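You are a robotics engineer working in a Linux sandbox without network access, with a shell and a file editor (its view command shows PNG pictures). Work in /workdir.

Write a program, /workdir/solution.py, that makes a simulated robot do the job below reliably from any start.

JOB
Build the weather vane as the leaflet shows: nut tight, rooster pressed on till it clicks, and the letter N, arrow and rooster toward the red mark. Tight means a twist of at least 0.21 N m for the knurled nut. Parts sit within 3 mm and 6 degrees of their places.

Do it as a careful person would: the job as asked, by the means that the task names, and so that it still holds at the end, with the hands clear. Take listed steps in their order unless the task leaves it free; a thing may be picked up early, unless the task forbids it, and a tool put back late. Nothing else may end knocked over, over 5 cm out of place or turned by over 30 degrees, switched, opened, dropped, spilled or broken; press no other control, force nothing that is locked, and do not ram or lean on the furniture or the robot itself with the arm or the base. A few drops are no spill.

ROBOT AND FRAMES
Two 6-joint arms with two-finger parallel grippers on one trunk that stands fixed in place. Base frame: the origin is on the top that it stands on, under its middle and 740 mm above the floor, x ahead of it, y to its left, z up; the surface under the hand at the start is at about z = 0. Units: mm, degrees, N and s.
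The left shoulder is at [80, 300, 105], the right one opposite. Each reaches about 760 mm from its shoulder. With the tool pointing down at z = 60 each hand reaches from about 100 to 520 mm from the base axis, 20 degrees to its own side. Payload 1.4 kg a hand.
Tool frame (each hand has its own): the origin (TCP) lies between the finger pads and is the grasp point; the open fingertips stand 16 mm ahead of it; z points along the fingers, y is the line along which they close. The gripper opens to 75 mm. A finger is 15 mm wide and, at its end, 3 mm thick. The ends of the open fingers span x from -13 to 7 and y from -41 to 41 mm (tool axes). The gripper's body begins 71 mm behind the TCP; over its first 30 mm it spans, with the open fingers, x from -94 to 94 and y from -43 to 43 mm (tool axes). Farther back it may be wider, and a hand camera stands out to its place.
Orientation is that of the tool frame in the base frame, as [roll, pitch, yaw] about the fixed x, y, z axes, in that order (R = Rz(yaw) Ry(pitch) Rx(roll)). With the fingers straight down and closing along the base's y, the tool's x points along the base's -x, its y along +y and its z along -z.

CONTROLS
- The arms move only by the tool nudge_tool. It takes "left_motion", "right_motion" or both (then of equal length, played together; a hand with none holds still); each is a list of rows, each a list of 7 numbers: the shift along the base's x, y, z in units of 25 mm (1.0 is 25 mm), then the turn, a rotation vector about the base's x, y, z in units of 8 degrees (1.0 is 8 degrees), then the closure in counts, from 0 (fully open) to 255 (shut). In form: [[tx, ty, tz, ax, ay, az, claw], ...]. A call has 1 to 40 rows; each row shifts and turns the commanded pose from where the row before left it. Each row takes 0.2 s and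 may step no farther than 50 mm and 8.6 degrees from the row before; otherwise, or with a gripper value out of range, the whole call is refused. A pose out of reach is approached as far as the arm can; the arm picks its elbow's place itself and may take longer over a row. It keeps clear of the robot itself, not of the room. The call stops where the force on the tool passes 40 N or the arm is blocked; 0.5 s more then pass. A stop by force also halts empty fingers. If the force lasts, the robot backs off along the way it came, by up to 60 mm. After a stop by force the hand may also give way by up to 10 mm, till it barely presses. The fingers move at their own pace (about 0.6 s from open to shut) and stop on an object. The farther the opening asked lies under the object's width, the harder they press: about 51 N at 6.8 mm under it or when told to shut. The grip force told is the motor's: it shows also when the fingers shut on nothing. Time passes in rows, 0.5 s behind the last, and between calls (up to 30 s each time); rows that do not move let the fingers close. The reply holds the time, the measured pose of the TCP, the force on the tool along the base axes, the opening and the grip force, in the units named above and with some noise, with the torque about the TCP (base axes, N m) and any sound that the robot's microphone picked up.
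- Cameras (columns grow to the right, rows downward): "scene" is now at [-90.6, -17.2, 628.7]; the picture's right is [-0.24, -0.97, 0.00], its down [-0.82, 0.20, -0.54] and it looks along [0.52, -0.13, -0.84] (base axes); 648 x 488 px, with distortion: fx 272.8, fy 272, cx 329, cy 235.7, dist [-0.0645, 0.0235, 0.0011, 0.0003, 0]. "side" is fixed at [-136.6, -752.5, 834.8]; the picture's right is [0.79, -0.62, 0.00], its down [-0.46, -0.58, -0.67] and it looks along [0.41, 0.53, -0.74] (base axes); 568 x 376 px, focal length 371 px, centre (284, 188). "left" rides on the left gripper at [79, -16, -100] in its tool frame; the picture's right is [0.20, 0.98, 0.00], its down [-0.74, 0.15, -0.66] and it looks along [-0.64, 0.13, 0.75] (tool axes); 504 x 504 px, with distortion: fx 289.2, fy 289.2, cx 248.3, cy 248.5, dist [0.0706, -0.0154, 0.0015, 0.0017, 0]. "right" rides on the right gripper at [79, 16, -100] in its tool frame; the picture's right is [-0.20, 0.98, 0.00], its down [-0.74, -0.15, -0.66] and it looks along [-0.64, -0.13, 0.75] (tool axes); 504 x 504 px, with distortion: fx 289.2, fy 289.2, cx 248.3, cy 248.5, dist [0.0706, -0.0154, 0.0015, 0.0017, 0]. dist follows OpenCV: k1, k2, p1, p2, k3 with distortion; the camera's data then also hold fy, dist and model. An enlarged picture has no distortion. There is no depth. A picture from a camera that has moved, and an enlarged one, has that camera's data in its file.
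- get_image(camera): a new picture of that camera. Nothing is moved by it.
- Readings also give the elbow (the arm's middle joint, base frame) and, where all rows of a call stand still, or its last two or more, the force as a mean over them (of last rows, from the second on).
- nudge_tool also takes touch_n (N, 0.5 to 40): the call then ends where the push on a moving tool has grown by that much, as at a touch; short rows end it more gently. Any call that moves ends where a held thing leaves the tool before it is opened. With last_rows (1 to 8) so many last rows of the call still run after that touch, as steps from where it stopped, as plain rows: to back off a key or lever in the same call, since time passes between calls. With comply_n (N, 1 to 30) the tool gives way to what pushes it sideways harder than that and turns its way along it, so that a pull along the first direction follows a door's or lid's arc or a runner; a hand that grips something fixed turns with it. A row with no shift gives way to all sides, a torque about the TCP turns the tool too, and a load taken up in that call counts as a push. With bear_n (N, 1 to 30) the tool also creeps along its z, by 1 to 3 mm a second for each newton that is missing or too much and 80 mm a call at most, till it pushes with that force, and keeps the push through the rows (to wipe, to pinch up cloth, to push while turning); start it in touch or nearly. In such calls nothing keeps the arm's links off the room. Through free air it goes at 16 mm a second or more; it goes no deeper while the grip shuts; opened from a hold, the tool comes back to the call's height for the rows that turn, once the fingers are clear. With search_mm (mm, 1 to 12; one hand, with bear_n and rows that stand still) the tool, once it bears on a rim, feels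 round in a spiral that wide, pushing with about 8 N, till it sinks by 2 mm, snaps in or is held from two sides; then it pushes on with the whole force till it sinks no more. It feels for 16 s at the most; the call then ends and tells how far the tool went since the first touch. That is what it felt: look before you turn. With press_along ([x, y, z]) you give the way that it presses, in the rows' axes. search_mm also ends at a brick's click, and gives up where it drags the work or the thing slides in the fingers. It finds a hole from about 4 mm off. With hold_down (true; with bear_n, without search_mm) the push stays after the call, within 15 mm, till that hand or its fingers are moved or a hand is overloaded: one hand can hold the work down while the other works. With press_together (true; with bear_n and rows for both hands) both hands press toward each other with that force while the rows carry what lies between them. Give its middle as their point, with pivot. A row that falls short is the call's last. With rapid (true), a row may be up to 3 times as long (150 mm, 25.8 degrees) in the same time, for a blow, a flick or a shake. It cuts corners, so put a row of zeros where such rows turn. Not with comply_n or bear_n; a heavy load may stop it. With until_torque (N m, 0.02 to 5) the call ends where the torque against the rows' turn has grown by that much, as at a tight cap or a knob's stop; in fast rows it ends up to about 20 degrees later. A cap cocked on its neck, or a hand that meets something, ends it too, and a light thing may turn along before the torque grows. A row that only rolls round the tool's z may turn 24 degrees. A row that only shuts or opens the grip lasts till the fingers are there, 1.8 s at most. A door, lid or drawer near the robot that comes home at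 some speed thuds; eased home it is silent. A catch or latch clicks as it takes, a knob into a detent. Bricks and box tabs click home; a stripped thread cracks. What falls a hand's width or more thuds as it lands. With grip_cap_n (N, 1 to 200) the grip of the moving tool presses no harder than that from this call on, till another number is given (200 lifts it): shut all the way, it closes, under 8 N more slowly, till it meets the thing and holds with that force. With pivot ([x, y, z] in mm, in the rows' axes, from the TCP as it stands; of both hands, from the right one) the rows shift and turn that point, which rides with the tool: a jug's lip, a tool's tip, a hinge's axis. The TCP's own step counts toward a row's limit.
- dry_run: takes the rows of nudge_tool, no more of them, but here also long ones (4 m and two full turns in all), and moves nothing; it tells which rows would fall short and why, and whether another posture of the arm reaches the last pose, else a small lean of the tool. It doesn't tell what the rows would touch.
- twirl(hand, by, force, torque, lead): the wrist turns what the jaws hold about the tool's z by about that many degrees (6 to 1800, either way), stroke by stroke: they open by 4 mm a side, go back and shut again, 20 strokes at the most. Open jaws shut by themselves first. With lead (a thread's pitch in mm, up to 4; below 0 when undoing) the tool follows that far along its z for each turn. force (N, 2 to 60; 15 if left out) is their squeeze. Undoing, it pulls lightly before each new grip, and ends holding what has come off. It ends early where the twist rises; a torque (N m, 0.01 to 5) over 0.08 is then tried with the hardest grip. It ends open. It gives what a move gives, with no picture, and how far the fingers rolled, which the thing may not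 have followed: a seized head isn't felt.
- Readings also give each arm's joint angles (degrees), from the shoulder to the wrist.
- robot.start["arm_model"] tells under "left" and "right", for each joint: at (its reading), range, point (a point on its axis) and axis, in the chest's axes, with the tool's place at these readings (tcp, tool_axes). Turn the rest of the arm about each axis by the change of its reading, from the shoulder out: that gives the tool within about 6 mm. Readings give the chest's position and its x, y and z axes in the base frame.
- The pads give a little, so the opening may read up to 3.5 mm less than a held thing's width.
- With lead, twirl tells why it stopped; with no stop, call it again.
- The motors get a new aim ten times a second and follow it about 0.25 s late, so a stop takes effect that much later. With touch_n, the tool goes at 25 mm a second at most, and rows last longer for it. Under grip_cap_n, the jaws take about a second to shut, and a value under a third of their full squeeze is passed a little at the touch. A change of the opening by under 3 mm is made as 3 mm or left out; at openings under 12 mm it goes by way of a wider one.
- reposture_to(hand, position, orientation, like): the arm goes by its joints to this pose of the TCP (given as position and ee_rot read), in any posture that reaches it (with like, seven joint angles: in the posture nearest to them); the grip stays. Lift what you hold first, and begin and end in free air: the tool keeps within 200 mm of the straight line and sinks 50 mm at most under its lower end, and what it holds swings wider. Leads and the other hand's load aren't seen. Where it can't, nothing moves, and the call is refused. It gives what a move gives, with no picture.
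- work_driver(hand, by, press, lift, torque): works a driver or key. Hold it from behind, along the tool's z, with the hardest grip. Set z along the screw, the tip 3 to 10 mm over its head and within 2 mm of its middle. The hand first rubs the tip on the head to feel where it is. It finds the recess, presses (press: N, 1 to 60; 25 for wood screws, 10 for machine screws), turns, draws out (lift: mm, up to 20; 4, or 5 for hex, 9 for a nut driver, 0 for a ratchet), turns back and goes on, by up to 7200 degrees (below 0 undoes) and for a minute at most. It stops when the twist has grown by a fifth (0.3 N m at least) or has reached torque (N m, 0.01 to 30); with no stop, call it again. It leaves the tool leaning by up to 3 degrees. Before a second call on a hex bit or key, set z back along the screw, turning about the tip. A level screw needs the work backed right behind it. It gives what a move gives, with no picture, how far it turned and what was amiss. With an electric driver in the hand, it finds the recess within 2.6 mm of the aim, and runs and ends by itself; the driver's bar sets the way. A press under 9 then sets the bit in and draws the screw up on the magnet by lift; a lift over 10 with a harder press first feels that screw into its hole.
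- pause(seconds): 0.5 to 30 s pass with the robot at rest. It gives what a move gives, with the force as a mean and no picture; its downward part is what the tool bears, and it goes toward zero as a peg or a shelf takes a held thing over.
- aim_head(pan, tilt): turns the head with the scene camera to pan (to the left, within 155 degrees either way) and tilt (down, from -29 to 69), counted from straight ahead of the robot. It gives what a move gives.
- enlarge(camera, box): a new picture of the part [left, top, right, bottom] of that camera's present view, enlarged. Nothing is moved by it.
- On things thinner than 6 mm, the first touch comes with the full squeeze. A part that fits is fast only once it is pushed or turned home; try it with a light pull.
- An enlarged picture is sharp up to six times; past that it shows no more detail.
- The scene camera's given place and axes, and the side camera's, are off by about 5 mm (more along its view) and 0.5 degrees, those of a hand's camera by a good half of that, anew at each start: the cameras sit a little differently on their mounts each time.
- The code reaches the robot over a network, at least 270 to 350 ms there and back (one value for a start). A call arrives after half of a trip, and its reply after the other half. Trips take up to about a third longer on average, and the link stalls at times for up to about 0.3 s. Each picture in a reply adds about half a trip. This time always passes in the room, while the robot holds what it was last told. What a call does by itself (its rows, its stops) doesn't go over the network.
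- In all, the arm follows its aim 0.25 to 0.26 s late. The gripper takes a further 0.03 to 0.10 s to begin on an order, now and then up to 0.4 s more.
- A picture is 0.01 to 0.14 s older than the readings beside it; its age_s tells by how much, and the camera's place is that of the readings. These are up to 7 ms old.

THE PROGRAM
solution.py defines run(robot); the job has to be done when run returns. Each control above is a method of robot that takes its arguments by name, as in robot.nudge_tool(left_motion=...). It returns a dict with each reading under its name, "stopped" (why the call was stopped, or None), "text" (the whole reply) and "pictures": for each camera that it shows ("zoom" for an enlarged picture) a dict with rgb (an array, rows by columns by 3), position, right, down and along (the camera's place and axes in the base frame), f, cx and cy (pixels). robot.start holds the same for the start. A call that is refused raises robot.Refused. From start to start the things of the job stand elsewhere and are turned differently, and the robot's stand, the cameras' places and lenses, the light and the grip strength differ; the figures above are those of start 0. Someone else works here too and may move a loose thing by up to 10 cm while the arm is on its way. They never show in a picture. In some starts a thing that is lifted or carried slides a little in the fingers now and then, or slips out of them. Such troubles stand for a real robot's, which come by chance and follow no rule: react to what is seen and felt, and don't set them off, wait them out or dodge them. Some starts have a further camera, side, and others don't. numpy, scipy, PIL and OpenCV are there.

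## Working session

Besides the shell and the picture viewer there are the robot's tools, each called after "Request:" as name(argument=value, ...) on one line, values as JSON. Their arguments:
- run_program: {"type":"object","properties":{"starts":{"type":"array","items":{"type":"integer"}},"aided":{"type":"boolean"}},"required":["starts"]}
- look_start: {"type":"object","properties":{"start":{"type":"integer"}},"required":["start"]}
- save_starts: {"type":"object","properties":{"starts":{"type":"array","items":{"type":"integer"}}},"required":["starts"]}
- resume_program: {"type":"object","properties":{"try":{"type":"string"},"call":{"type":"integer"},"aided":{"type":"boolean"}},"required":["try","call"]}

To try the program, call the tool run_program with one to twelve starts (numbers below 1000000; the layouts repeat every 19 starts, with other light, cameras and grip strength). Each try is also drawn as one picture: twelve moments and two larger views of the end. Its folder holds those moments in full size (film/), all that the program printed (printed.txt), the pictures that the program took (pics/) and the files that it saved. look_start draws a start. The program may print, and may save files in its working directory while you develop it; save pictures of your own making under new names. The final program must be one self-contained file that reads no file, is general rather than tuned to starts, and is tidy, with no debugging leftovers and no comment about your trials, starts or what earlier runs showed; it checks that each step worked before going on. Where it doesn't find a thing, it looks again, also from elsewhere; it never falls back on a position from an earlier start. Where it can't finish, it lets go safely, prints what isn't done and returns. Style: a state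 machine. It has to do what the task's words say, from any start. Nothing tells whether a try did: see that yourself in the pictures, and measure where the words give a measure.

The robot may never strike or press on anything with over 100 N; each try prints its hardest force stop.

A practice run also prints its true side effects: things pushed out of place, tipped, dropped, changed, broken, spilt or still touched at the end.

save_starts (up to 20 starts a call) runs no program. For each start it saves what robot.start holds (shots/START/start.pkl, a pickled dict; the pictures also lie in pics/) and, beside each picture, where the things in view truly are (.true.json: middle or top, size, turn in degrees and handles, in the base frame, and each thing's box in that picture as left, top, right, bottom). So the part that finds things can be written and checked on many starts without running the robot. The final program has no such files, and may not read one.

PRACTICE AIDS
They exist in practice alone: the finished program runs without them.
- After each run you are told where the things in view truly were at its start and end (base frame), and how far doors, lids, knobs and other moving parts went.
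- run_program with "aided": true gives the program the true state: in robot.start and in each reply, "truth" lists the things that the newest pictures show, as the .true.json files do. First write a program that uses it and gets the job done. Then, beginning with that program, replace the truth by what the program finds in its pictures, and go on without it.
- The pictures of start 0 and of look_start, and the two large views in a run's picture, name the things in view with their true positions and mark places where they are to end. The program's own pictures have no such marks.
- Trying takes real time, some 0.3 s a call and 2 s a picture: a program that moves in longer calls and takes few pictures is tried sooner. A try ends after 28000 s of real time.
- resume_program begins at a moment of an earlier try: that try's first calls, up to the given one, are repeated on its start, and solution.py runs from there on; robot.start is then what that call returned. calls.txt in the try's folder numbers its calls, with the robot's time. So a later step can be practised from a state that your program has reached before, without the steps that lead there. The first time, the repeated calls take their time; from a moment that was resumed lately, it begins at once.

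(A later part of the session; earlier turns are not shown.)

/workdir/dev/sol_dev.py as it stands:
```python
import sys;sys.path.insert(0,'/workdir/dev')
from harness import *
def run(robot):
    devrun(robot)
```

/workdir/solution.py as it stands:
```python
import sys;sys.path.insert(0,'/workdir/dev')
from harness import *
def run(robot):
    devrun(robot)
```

```bash
cd /workdir && wc -l src/*.py dev/*.py && cat dev/mk.sh kl.sh
```

```text
    18 src/s00_head.py
   166 src/s10_geom.py
   239 src/s20_shape.py
   127 src/s25_parts.py
   221 src/s30_vision.py
   125 src/s32_detect.py
   224 src/s35_belief.py
   149 src/s40_plan.py
   196 src/s50_rig.py
   373 src/s55_grips.py
   147 src/s58_search.py
   105 src/s59_hunt.py
   188 src/s60_skills.py
   203 src/s65_turn.py
   229 src/s70_job.py
     8 dev/bp.py
    17 dev/c1.py
    22 dev/c2.py
    13 dev/c3.py
    29 dev/cal15.py
    14 dev/d1.py
    90 dev/devrob.py
    63 dev/dv.py
   328 dev/e1.py
     8 dev/ed.py
    11 dev/f1.py
    34 dev/f2.py
     6 dev/f3.py
    17 dev/f4.py
    16 dev/f5.py
    13 dev/f6.py
    15 dev/h1.py
     9 dev/h2.py
   117 dev/harness.py
    50 dev/kin.py
     4 dev/lib.py
    11 dev/lint.py
    46 dev/m1.py
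    31 dev/m2.py
    36 dev/mv.py
    65 dev/oldfit.py
    18 dev/p1.py
    20 dev/p2.py
    28 dev/p3.py
    17 dev/p4.py
    18 dev/q1.py
    18 dev/q2.py
    14 dev/q3.py
     7 dev/q4.py
    14 dev/r1.py
    11 dev/r2.py
    14 dev/r3.py
    13 dev/refit.py
    41 dev/sim.py
    36 dev/sim2.py
     4 dev/sol_dev.py
    16 dev/t1.py
    19 dev/t2.py
    30 dev/t3.py
     7 dev/t4.py
    12 dev/t5.py
    35 dev/t6.py
    19 dev/t7.py
    10 dev/u1.py
    15 dev/u2.py
    26 dev/u3.py
     7 dev/u4.py
    16 dev/u5.py
    12 dev/u6.py
    20 dev/u7.py
     7 dev/u8.py
  4307 total
#!/bin/bash
# mk.sh [checkpoint path] : writes the dev stub
if [ -z "$1" ]; then cp /workdir/dev/sol_dev.py /workdir/solution.py; else
cat > /workdir/solution.py <<EOT
import sys;sys.path.insert(0,'/workdir/dev')
from harness import *
def run(robot):
    devrun(robot,'$(realpath $1)')
EOT
fi
#!/bin/bash
# usage: kl.sh RUN [from-call [to-call]] : log lines; without a range only the key lines
L=/workdir/runs/$1/log.txt
if [ -z "$2" ]; then grep -E '^(==|!!|PLAN|SEAT|NUT|HEADING|HUNT|DROP)' $L | grep -vE '^== (release|check|carry|choose|insert)' | cut -c1-150
else awk -v a=$2 -v b=${3:-99999} '{ if ($1 ~ /^[#@][0-9]+$/) n=substr($1,2)+0; if (n>=a && n<=b) print }' $L | cut -c1-${4:-210}; fi
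```

```bash
cd /workdir && cat src/s00_head.py src/s10_geom.py src/s20_shape.py src/s25_parts.py
```

```text
"""Builds the weather vane of the leaflet with two arms."""
import copy
import functools
import itertools

import cv2
import numpy as np
from scipy.spatial.transform import Rotation

DEG = np.pi / 180
UP = np.array([0.0, 0.0, 1.0])
HANDS = ("right", "left")


class Trouble(Exception):
    """A step did not work out."""


# ---------------------------------------------------------------- poses

def _turn(angle, i, j):
    """Rotation matrices that turn axis i toward axis j; angle (degrees) may be an array."""
    angle = np.asarray(angle, float) * DEG
    m = np.zeros(angle.shape + (3, 3))
    m[..., 3 - i - j, 3 - i - j] = 1
    m[..., i, i] = m[..., j, j] = np.cos(angle)
    m[..., j, i] = np.sin(angle)
    m[..., i, j] = -m[..., j, i]
    return m


def rx(angle):
    return _turn(angle, 1, 2)


def ry(angle):
    return _turn(angle, 2, 0)


def rz(angle):
    return _turn(angle, 0, 1)


def pose(rot=np.eye(3), at=(0, 0, 0)):
    m = np.eye(4)
    m[:3, :3], m[:3, 3] = rot, at
    return m


def spin(angle):
    return pose(rz(angle))


def shift(x=0.0, y=0.0, z=0.0):
    return pose(at=(x, y, z))


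def about(frame, angles, tool):
    """A tool's poses as it turns, with a frame, about that frame's upright axis."""
    return np.array([frame @ spin(angle) for angle in angles]) @ tool


def inverse(m):
    return pose(m[:3, :3].T, -m[:3, :3].T @ m[:3, 3])


def carry(m, points):
    return np.asarray(points, float) @ m[:3, :3].T + m[:3, 3]


def to_rotvec(rot):
    return Rotation.from_matrix(rot).as_rotvec() / DEG


def from_rotvec(vector):
    return cv2.Rodrigues(np.asarray(vector, float) * DEG)[0]


def twist(six):
    """The pose made of a shift (mm) and a rotation vector (degrees)."""
    return pose(from_rotvec(six[3:]), six[:3])


def moved(m, six):
    """Pose m shifted along, and turned on the spot about, the outer frame's axes."""
    return pose(from_rotvec(six[3:]) @ m[:3, :3], m[:3, 3] + six[:3])


def difference(a, b):
    """The six numbers for which moved(b, six) is a."""
    return np.r_[a[:3, 3] - b[:3, 3], to_rotvec(a[:3, :3] @ b[:3, :3].T)]


def norm(v):
    return np.linalg.norm(v, axis=-1)


def unit(v):
    v = np.asarray(v, float)
    return v / np.maximum(norm(v), 1e-9)[..., None]


def dot(a, b):
    return (a * b).sum(-1)


def wrap(angle, period=360):
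    return (angle + period / 2) % period - period / 2


def heading(m):
    return np.arctan2(m[1, 0], m[0, 0]) / DEG


def lean(m):
    return np.arccos(np.clip(m[2, 2], -1, 1)) / DEG


# ---------------------------------------------------------------- arm kinematics

FINGERS_DOWN = np.diag([-1.0, 1.0, -1.0])
SIDE = {"right": 1, "left": -1}
SHOULDER = {hand: np.array([60.0, -300.0 * side, 105.0]) for hand, side in SIDE.items()}
UPPER_ARM = np.array([0.0, 0.0, 264.0])
FOREARM = np.array([-60.0, 0.0, 245.0])
WRIST = np.array([0.0, 0.0, -73.9])
HAND = np.array([44.0, 0.0, 166.3])
STIFFNESS = np.array([500, 500, 500, 10, 10, 10])  # N m to the radian
LIMITS = {hand: np.array([sorted((-148 * side, 173 * side)), (-88, 118), (2, 175), (-88, 88), (-88, 88), (-118, 118)], float)
          for hand, side in SIDE.items()}


def tool_pose(at, yaw=0.0, tilt=0.0):
    """Fingers down, closing level; a positive tilt swings the fingertips toward yaw and lowers the camera."""
    return pose(rz(yaw) @ ry(-tilt) @ FINGERS_DOWN, at)


def links(hand, q):
    """Origin and axes of upper arm, forearm, wrist and tool; q may hold many sets of joint angles."""
    q = np.asarray(q, float)
    base = rz(q[..., 0])
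    upper = base @ ry(q[..., 1])
    fore = upper @ ry(q[..., 2])
    wrist = fore @ ry(q[..., 3] - 180)
    tool = wrist @ rx(q[..., 4]) @ rz(q[..., 5]) @ FINGERS_DOWN
    shoulder = SHOULDER[hand] + 20 * base[..., 0]
    elbow = shoulder + upper @ UPPER_ARM
    joint = elbow + fore @ FOREARM
    return (shoulder, upper), (elbow, fore), (joint, wrist), (joint + wrist @ WRIST + tool @ HAND, tool)


def forward(hand, q):
    at, rot = links(hand, q)[3]
    return pose(rot, at)


def backward(hand, m):
    """Joint angles that put the tool at pose m (or at many poses); where the arm is too short it is fully stretched."""
    joint = m[..., :3, 3] - m[..., :3, :3] @ HAND - SHOULDER[hand]
    swing = np.arctan2(joint[..., 1], joint[..., 0]) / DEG
    rot = rz(-swing) @ m[..., :3, :3] @ FINGERS_DOWN
    pitch = np.arctan2(rot[..., 0, 2], rot[..., 2, 2]) / DEG
    wrist = ry(pitch) @ WRIST
    out, up = norm(joint[..., :2]) - 20 - wrist[..., 0], joint[..., 2] - wrist[..., 2]
    a, b = norm(UPPER_ARM), norm(FOREARM)
    bend = np.arccos(np.clip((out * out + up * up - a * a - b * b) / (2 * a * b), -1, 1))
    shoulder = (np.arctan2(out, up) - np.arctan2(b * np.sin(bend), a + b * np.cos(bend))) / DEG
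    elbow = (bend - np.arctan2(FOREARM[0], FOREARM[2])) / DEG
    return np.stack([swing, shoulder, elbow, pitch + 180 - shoulder - elbow, np.arcsin(np.clip(-rot[..., 1, 2], -1, 1)) / DEG,
                     np.arctan2(rot[..., 1, 0], rot[..., 1, 1]) / DEG], -1)


def give(hand, q, point):
    """Degrees by which the joints' aims must lead for each newton pressed down at a point (given in the tool's frame)."""
    at, rot = links(hand, q[..., None, :] + np.r_[np.zeros((1, 6)), 0.01 * np.eye(6)])[3]
    height = at[..., 2] + dot(rot[..., 2, :], point[..., None, :])
    return (height[..., :1] - height[..., 1:]) / 0.01 / 1000 / DEG ** 2 / STIFFNESS


def joint_room(hand, q):
    """Degrees left to the nearest joint limit; the elbow also keeps away from full stretch."""
    return np.minimum(np.minimum(q - LIMITS[hand][:, 0], LIMITS[hand][:, 1] - q).min(-1), q[..., 2] - 28)


# ---------------------------------------------------------------- shapes

BLACK, COPPER, BRASS, STEEL, WOOD, RED, GREEN, TABLE = range(8)
UPRIGHT = pose(rx(90))  # an outline drawn in x and y stands up in x and z


def rectangle(length, width, x=0.0, y=0.0):
    return np.array([(-1, -1), (1, -1), (1, 1), (-1, 1)]) * (length / 2, width / 2) + (x, y)


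def triangulate(outline):
    """Ear clipping of an anticlockwise outline, as index triples."""
    def area(a, b, c):
        return (b[0] - a[0]) * (c[1] - a[1]) - (b[1] - a[1]) * (c[0] - a[0])

    left, found = list(range(len(outline))), []
    while len(left) > 2:
        for k in range(len(left)):
            ear = left[k - 2], left[k - 1], left[k]
            a, b, c = outline[list(ear)]
            if area(a, b, c) > 0 and not any(min(area(a, b, p), area(b, c, p), area(c, a, p)) > 0
                                             for p in outline[[i for i in left if i not in ear]]):
                break
        found.append(ear)
        left.remove(ear[1])
    return found


class Solid:
    """An obstacle: a box, or (with two sizes) a cylinder, about the origin of a frame."""

    def __init__(self, frame, *size):
        self.frame, self.half = frame, np.array(size, float) / 2

    def at(self, frame):
        return Solid(frame @ self.frame, *(2 * self.half))

    def distance(self, points):
        local = (points - self.frame[:3, 3]) @ self.frame[:3, :3]
        if len(self.half) == 2:
            local = np.stack([norm(local[..., :2]), local[..., 2]], -1)
        beyond = np.abs(local) - self.half
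        return norm(np.maximum(beyond, 0)) + np.minimum(beyond.max(-1), 0)

    def near(self, low, high):
        middle = self.frame[:3, 3]
        return norm(middle - np.clip(middle, low, high)) < norm(self.half) + 100


class Fence:
    """The end of the room that counts as free: it lies a little beyond the robot and the things of the job."""
    SIDES = rz(np.arange(0, 360, 10))[..., 0]

    def __init__(self):
        self.extent = np.full(len(self.SIDES), -np.inf)

    def admit(self, point):
        self.extent = np.maximum(self.extent, self.SIDES @ point + 270)

    def distance(self, points):
        return (self.extent - points @ self.SIDES.T).min(-1)

    def near(self, low, high):
        return self.distance(np.array(list(itertools.product(*zip(low, high))))).min() < 100


def block(length, width, low, high, x=0.0, y=0.0):
    return Solid(shift(x, y, (low + high) / 2), length, width, high - low)


def post(diameter, low, high, x=0.0, y=0.0):
    return Solid(shift(x, y, (low + high) / 2), diameter, high - low)


class Shape:
    """A thing's edges, to be matched in pictures, its faces, which hide edges, and solids that enclose it."""

    def __init__(self, step=1.5, round=False):
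        self.step, self.round = step, round
        self.sharp = np.zeros((0, 13))   # point, tangent, both faces' normals, colour
        self.smooth = np.zeros((0, 10))  # point on an axis, axis, radius, normal (radial, axial), colour
        self.faces = np.zeros((0, 3, 3))
        self.sphere = None
        self.solids = []

    def _sharp(self, frame, colour, points, *directions):
        rot = frame[:3, :3].T
        columns = [carry(frame, points)] + [np.broadcast_to(d, points.shape) @ rot for d in directions]
        self.sharp = np.vstack([self.sharp, np.c_[np.hstack(columns), np.full(len(points), colour)]])

    def _fractions(self, length):
        count = max(1, int(round(length / self.step)))
        return ((np.arange(count) + 0.5) / count)[:, None]

    def edge(self, a, b, one, other, colour, frame=np.eye(4)):
        a, b = np.asarray(a, float), np.asarray(b, float)
        self._sharp(frame, colour, a + (b - a) * self._fractions(norm(b - a)), unit(b - a), one, other)
        return self

    def mark(self, outline, z, colour, frame=np.eye(4)):
        """An outline on a face: paint, or the rim of a hole."""
        for a, b in zip(outline, np.roll(outline, -1, 0)):
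            self.edge((*a, z), (*b, z), UP, UP, colour, frame)
        return self

    def loft(self, sections, colour, frame=np.eye(4)):
        """A body through level sections, each an (outline, z), listed from below; the outlines run anticlockwise."""
        rings = np.array([np.c_[outline, np.full(len(outline), z)] for outline, z in sections], float)
        ahead = np.roll(rings, -1, 1)
        walls = unit(np.cross(ahead[1:] - rings[:-1], rings[1:] - ahead[:-1]))
        ends = np.tile(UP, (1, rings.shape[1], 1))
        normals = np.concatenate([-ends, walls, ends])
        for k, n in np.ndindex(rings.shape[:2]):
            if normals[k, n] @ normals[k + 1, n] < 0.85:
                self.edge(rings[k, n], ahead[k, n], normals[k, n], normals[k + 1, n], colour, frame)
            if k and normals[k, n] @ normals[k, n - 1] < 0.85:
                self.edge(rings[k - 1, n], rings[k, n], normals[k, n], normals[k, n - 1], colour, frame)
        low, high = rings.min((0, 1)), rings.max((0, 1))
        self.solids.append(Solid(frame @ shift(*(low + high) / 2), *(high - low)))
        ears = np.array(triangulate(rings[0, :, :2]))
        faces = [np.stack(corners, 2).reshape(-1, 3, 3) for corners in
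                 ((rings[:-1], ahead[:-1], ahead[1:]), (rings[:-1], ahead[1:], rings[1:]))]
        self.faces = np.vstack([self.faces, carry(frame, np.vstack(faces + [rings[-1][ears], rings[0][ears[:, ::-1]]]))])
        return self

    def prism(self, outline, low, high, colour, frame=np.eye(4)):
        outline = np.asarray(outline, float)
        if cv2.contourArea(outline.astype(np.float32), True) < 0:
            outline = outline[::-1]
        return self.loft([(outline, low), (outline, high)], colour, frame)

    def box(self, length, width, low, high, colour, x=0.0, y=0.0, frame=np.eye(4)):
        return self.prism(rectangle(length, width, x, y), low, high, colour, frame)

    def ring(self, radius, z, colour, frame=np.eye(4), one=(0, 1), other=(0, 1)):
        """A circular edge between two faces with the given (radial, axial) normals."""
        out = rz(360 * self._fractions(2 * np.pi * radius)[:, 0])[..., 0]
        self._sharp(frame, colour, out * radius + z * UP, np.cross(UP, out),
                    out * one[0] + UP * one[1], out * other[0] + UP * other[1])
        return self

    def bore(self, radius, height, colour):
        return self.ring(radius, 0, colour, one=(0, -1), other=(0, -1)).ring(radius, height, colour)

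    def lathe(self, profile, colour, frame=np.eye(4), hides=True):
        """A turned body; profile lists (radius, z) from below."""
        profile = np.array([(0, profile[0][1]), *profile, (0, profile[-1][1])], float)
        normals = unit(np.diff(profile, axis=0)[:, ::-1] * (1, -1))
        for k in range(1, len(profile) - 1):
            if normals[k - 1] @ normals[k] < 0.85 and profile[k, 0] > 1:
                self.ring(*profile[k], colour, frame, normals[k - 1], normals[k])
        for a, b, normal in zip(profile, profile[1:], normals):
            if normal[0] > 0.05:
                r, z = (a + (b - a) * self._fractions(norm(b - a))).T
                rest = np.tile([*normal, colour], (len(r), 1))
                rows = np.c_[carry(frame, z[:, None] * UP), np.tile(frame[:3, 2], (len(r), 1)), r, rest]
                self.smooth = np.vstack([self.smooth, rows])
        return self._turned_faces(profile, frame) if hides else self

    def _turned_faces(self, profile, frame):
        self.solids.append(post(2 * profile[:, 0].max(), profile[0, 1], profile[-1, 1]).at(frame))
        spokes = rz(np.linspace(0, 360, 13))[..., 0]
        grid = spokes * profile[:, None, :1] + UP * profile[:, None, 1:]
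        a, b, c, d = grid[:-1, :-1], grid[:-1, 1:], grid[1:, 1:], grid[1:, :-1]
        faces = np.vstack([np.stack(corners, 2).reshape(-1, 3, 3) for corners in ((a, b, c), (a, c, d))])
        self.faces = np.vstack([self.faces, carry(frame, faces)])
        return self

    def ball(self, radius, height, colour):
        """A sphere with flat top and bottom."""
        self.sphere = radius, height / 2, colour
        angles = np.linspace(-1, 1, 6) * np.arcsin(height / 2 / radius)
        normals = np.c_[np.cos(angles), np.sin(angles)]
        profile = normals * radius + (0, height / 2)
        self.ring(*profile[0], colour, one=normals[0], other=(0, -1)).ring(*profile[-1], colour, one=normals[-1])
        return self._turned_faces(np.vstack([(0, 0), profile, (0, height)]), np.eye(4))

    def add(self, other, frame):
        self._sharp(frame, other.sharp[:, 12], *(other.sharp[:, k:k + 3] for k in (0, 3, 6, 9)))
        smooth = np.c_[carry(frame, other.smooth[:, :3]), other.smooth[:, 3:6] @ frame[:3, :3].T, other.smooth[:, 6:]]
        self.smooth = np.vstack([self.smooth, smooth])
        self.faces = np.vstack([self.faces, carry(frame, other.faces)])
        self.solids += [solid.at(frame) for solid in other.solids]
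        return self

    def hull(self, spacing=6):
        """Sparse points that span the shape."""
        points = self.sharp[:, :3]
        if self.sphere:
            points = np.vstack([points, self.faces.reshape(-1, 3)])
        points = np.vstack([points, self.smooth[:, :3]])
        return points[np.unique(np.round(points / spacing), axis=0, return_index=True)[1]]

    def outline_from(self, eye):
        """Edge points that face the eye, the normals of their planes of sight, colours, and which lie on the outline."""
        point, tangent, one, other = (self.sharp[:, k:k + 3] for k in (0, 3, 6, 9))
        sight = unit(eye - point)
        facing = np.c_[dot(one, sight), dot(other, sight)]
        keep = facing.max(1) > 0.02
        normal = unit(np.cross(tangent, sight))
        normal *= np.where(dot(normal, one + other) < 0, -1, 1)[:, None]
        found = [(point[keep], normal[keep], self.sharp[keep, 12], facing.min(1)[keep] <= 0.02)]
        centre, axis = self.smooth[:, :3], self.smooth[:, 3:6]
        radius, radial, axial, colour = self.smooth[:, 6:].T
        height = dot(eye - centre, axis)
        across = eye - centre - height[:, None] * axis
        cosine = (radial * radius - axial * height) / (radial * norm(across) + 1e-9)
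        keep = np.abs(cosine) < 1
        for sign in (1, -1):
            sine = sign * np.sqrt(np.maximum(1 - cosine ** 2, 0))
            out = unit(across) * cosine[:, None] + np.cross(axis, unit(across)) * sine[:, None]
            found.append(((centre + out * radius[:, None])[keep], (out * radial[:, None] + axis * axial[:, None])[keep],
                          colour[keep], np.ones(keep.sum(), bool)))
        if self.sphere:
            radius, middle, colour = self.sphere
            sight, cosine = unit(eye - middle * UP), min(radius / norm(eye - middle * UP), 1)
            circle = rz(360 * self._fractions(2 * np.pi * radius)[:, 0])[..., 0][:, :2] @ np.linalg.svd(sight[None])[2][1:]
            normal = sight * cosine + circle * np.sqrt(1 - cosine ** 2)
            normal = normal[np.abs(normal[:, 2]) * radius < middle]
            found.append((normal * radius + middle * UP, normal, np.full(len(normal), colour), np.ones(len(normal), bool)))
        return [np.concatenate(column) for column in zip(*found)]


def hidden(points, faces, slack=0.8):
    """Which points lie behind a face; both are given in a camera's frame."""
    if not len(points) or not len(faces):
        return np.zeros(len(points), bool)
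    spots = points[:, :2] / points[:, 2:]
    beside = ((faces[..., :2] < spots.min(0) * faces[..., 2:]).all(1) | (faces[..., :2] > spots.max(0) * faces[..., 2:]).all(1))
    faces = faces[~beside.any(1) & (faces[..., 2].min(1) < points[:, 2].max())]
    normals = np.cross(faces[:, 1] - faces[:, 0], faces[:, 2] - faces[:, 0])
    offsets = dot(normals, faces[:, 0])
    faces, normals, offsets = (a[offsets < -1e-6] for a in (faces, normals, offsets))
    inside = points @ normals.T * (1 - slack / norm(points))[:, None] < offsets
    for k in range(3):
        inside &= points @ np.cross(faces[:, k - 1], faces[:, k]).T <= 0
    return inside.any(1)


# ---------------------------------------------------------------- the kit, the room and the hand

def outline(text):
    return np.array(text.split(), float).reshape(-1, 2)


LETTER_OUTLINES = {
    "S": outline("""-14.5 13.7 -14.5 10.3 -7 4.7 8.4 4.5 15.2 11.8 11.8 22.7 -5.8 29.1 -7 32.9 -3.1 36.5 4.1 36.5 10.5 32.4
        13.6 33.6 14.2 36.9 6.6 42.4 -6 42.5 -13.6 35.4 -10.3 24.1 6.7 18.2 8.4 13.7 4.8 10 -4.1 10.1 -11.1 15.1"""),
    "N": outline("-15 5.7 -12 4.3 -9 5.7 -9 30.3 9.6 5.5 12 4.3 15 5.7 15 40.9 12 42.3 9 40.9 9 16.3 -9.6 41.1 -12 42.3 -15 40.9"),
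    "W": outline("""-11.8 4.7 -6.2 4.7 0 21.7 6.2 4.7 11.8 4.7 20.2 40.6 17.5 42.6 14.2 41.9 8.4 17.4 2.8 32.4 -2.8 32.4
        -8.4 17.4 -14.2 41.9 -17.5 42.6 -20.2 40.6"""),
    "E": outline("""-13.2 7.6 -11.7 6.1 13.4 6.1 14.8 9.1 13.4 12.1 -7.2 12.1 -7.2 21.6 9.2 21.6 10.5 24.6 9.2 27.6 -7.2 27.6
        -7.2 37.1 13.4 37.1 14.8 40.1 13.4 43.1 -11.7 43.1 -13.2 41.6""")}
ROOSTER_BODY = outline("""-5.6 23.1 10.2 23.1 25.3 33.1 31.3 48.1 30.5 49.2 33.3 79.6 42.7 81.2 32.1 85.5 28.5 90.3
    20.5 89.2 9.6 56.3 -10.4 53.9 -20.8 76.6 -29.2 84.5 -36.4 75.9 -35.2 56 -22.4 39 -19.5 32.2""")
ROOSTER_TAIL = outline("""-20.7 76.3 -34.9 93.5 -49.7 90.7 -59.5 76.9 -57.4 73.4 -53.4 72.4 -44.8 83.9 -37.6 84.4
    -31.2 76.3 -34.4 75.1 -41.8 79.3 -44.3 78.7 -54.9 68.2 -58.5 53.6 -55.2 50.8 -51.3 51.2 -47.6 64.4 -41.8 70.2
    -33.4 64.5 -33.1 61.5 -41.6 63.3 -43.2 62 -50.2 51.5 -50.3 38.5 -46.5 36.8 -42.5 38.4 -42.4 49 -38.5 54.7
    -28.8 51.7""")
ROOSTER_COMB = outline("18.5 86.4 15.5 96.3 22.1 91.8 23.4 100.4 28.2 89.7 33 97.4 32.3 86.5")
ROOSTER_LEG = outline("-5.4 22.4 -6.7 15.3 -4.9 4.1 -0.8 4 -2.8 15 -1 23.7")
ROOSTER_WATTLE = outline("30.6 70.8 34.1 68.1 37.4 73.3 32.3 78")
RED_MARK = outline("41 20.2 41 -20.2 81.8 0")
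SHEET = pose(rx(62))
SLOTS = {"mast": shift(80, 45, 43.3), "rooster": shift(-50, 45, 26), "S": shift(-90, -45, 26), "N": shift(-30, -45, 26),
         "W": shift(30, -45, 26), "E": shift(90, -45, 26)}


def square(side):
    return rectangle(side, side)


def tenon(shape, length, width, depth, chamfer, colour):
    return shape.loft([(rectangle(length - 2 * chamfer, width - 2 * chamfer), -depth),
                       (rectangle(length, width), chamfer - depth), (rectangle(length, width), 0)], colour)


def base_shape():
    shape = Shape(2).box(169.4, 129.5, 0, 14, WOOD).box(69.6, 69.6, 14, 19, BLACK).box(25.6, 25.6, 19, 55.5, BLACK)
    for x, y in square(2):
        shape.lathe([(4.2, 14), (4.2, 15.4)], STEEL, shift(72.5 * x, 52.3 * y), False)
        shape.lathe([(4.5, 19), (4.5, 20.2)], STEEL, shift(26.2 * x, 26.2 * y), False)
    return shape.mark(square(15.6), 55.5, BLACK).mark(RED_MARK, 14, RED)


def holder_shape():
    shape = Shape(2).box(249.4, 149.8, 0, 8, WOOD)
    for name, slot in SLOTS.items():
        length, width = {"mast": (29, 29), "rooster": (32, 24)}.get(name, (28, 24))
        shape.box(length, width, 8, slot[2, 3], WOOD, *slot[:2, 3])
    return shape.mark(square(14.3), 0, WOOD, SLOTS["mast"])


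def mast_shape():
    shape = tenon(Shape(1.5), 11.6, 11.6, 32.2, 2, STEEL).lathe([(14, 0), (14, 5.2)], STEEL)
    shape.loft([(square(11.5), 5.2), (square(11.5), 126), (square(8.2), 128.3)], STEEL)
    return shape.lathe([(3.75, 128.3), (3.75, 146.6)], STEEL).lathe([(3.05, 146.6), (3.05, 173.7), (1.45, 176)], STEEL)


def cross_shape():
    shape = Shape(1.5).box(24.8, 24.8, 0, 24, BLACK).mark(square(13.3), 24, BLACK)
    for turn in (pose(rz(angle)) for angle in range(0, 360, 90)):
        shape.box(64, 7.7, 0.3, 7.6, BLACK, 44.4, frame=turn).box(17.6, 13.6, 0, 18, BLACK, 85.2, frame=turn)
        shape.mark(rectangle(14.8, 10.8, 85.2), 18, BLACK, turn)
    return shape


def letter_shape(name):
    shape = tenon(Shape(1), 10, 6, 13, 1.2, BRASS).box(29.8, 6.6, 0, 4.9, BRASS)
    return shape.prism(LETTER_OUTLINES[name], -2.95, 2.95, BRASS, UPRIGHT)


def arrow_shape():
    shape = Shape(1.5).lathe([(10.85, 0), (10.85, 31.8)], BLACK).box(21.8, 13.6, 31.8, 46, BLACK)
    for ends in ((-64.8, -10.4), (10.4, 92.6)):
        shape.lathe([(3.8, x) for x in ends], BLACK, pose(ry(90), 24 * UP))
    shape.mark(rectangle(16.5, 8.3), 46, BLACK).prism(outline("92.6 8.2 135.5 24.1 92.6 40"), -3.7, 3.7, BLACK, UPRIGHT)
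    tail = outline("-64.8 27.5 -77.8 43 -122 43 -106 24.1 -122 5.2 -77.8 5.2 -64.8 20.7")
    return shape.prism(tail, -2, 2, BLACK, UPRIGHT)


def rooster_shape():
    shape = tenon(Shape(1.5), 14, 6, 12, 1.2, COPPER).box(25.9, 7.2, 0, 4, COPPER)
    for plate, half, colour in ((ROOSTER_BODY, 3.95, COPPER), (ROOSTER_TAIL, 2.45, COPPER), (ROOSTER_LEG, 2.45, COPPER),
                                (ROOSTER_LEG + (10, 0), 2.45, COPPER), (ROOSTER_COMB, 1.85, RED), (ROOSTER_WATTLE, 1.85, RED)):
        shape.prism(plate, -half, half, colour, UPRIGHT)
    return shape


def finger_shape(gap):
    """The blades of both fingers, in the tool frame."""
    shape = Shape(1.5)
    for side in (1, -1):
        sections = []
        for z, near, far, back, thick in ((-46, 10.9, -47.5, 4, 26), (-20.2, 8.1, -31.7, 10, 5.7), (15, 4.7, -6.4, 5.9, 2.5)):
            corners = np.array([(far, 0), (near, 0), (back, thick), (far + 1, thick)]) + (0, gap / 2)
            sections.append(((corners * (1, side))[::side], z))
        shape.loft(sections, BLACK)
    shape.sharp = shape.sharp[shape.sharp[:, 2] > -35]
    return shape


def hand_faces(hand, gap):
    """A slightly generous hull of the hand and its camera, which hides things from other cameras."""
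    shape = Shape(100).box(108, 92, -105, -66, BLACK, -42).box(72, 72, -215, -105, BLACK, -44)
    shape.box(34, 34, -118, -84, BLACK, 79, 16 * SIDE[hand]).box(80, 22, -140, -112, BLACK, 28, 8 * SIDE[hand])
    for side in (1, -1):
        shape.loft([(rectangle(108, 28, -42, side * (gap / 2 + 13)), -66), (rectangle(62, 27, -19, side * (gap / 2 + 13)), -45),
                    (rectangle(43, 7, -12, side * (gap / 2 + 3)), -19), (rectangle(15, 4, -1, side * (gap / 2 + 1.6)), 16)], BLACK)
    return shape.faces


ARM_FACES = (Shape(100).box(95, 95, -60, 310, BLACK).faces, Shape(100).box(95, 85, -45, 280, BLACK, -48).faces,
             Shape(100).box(125, 75, -110, 20, BLACK, 30).faces)
SHAPES = {
    "base": base_shape(), "holder": holder_shape(), "mast": mast_shape(), "cross": cross_shape(),
    "sleeve": Shape(1, True).lathe([(14, 0), (14, 25)], BLACK).bore(9.3, 25, BLACK),
    "large ball": Shape(1, True).ball(28, 50.2, COPPER).bore(9.25, 50.2, COPPER),
    "small ball": Shape(1, True).ball(20, 31.8, COPPER).bore(9.15, 31.8, COPPER),
    "nut": Shape(1, True).lathe([(15.35, 0), (15.35, 14)], BRASS).bore(4.2, 14, BRASS),
    "arrow": arrow_shape(), "rooster": rooster_shape(), **{name: letter_shape(name) for name in LETTER_OUTLINES},
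    "can": Shape(50).box(250, 160, 0, 205, GREEN, 20).box(270, 40, 0, 305, GREEN, 20).box(220, 50, 20, 305, GREEN, -205),
    "leaflet": Shape(50).box(430, 305, -20, 5, WOOD, 0, 148, SHEET),
    "stand": Shape(2).box(70, 60, 0, 10, WOOD).lathe([(3, 10), (3, 32)], STEEL)}
```

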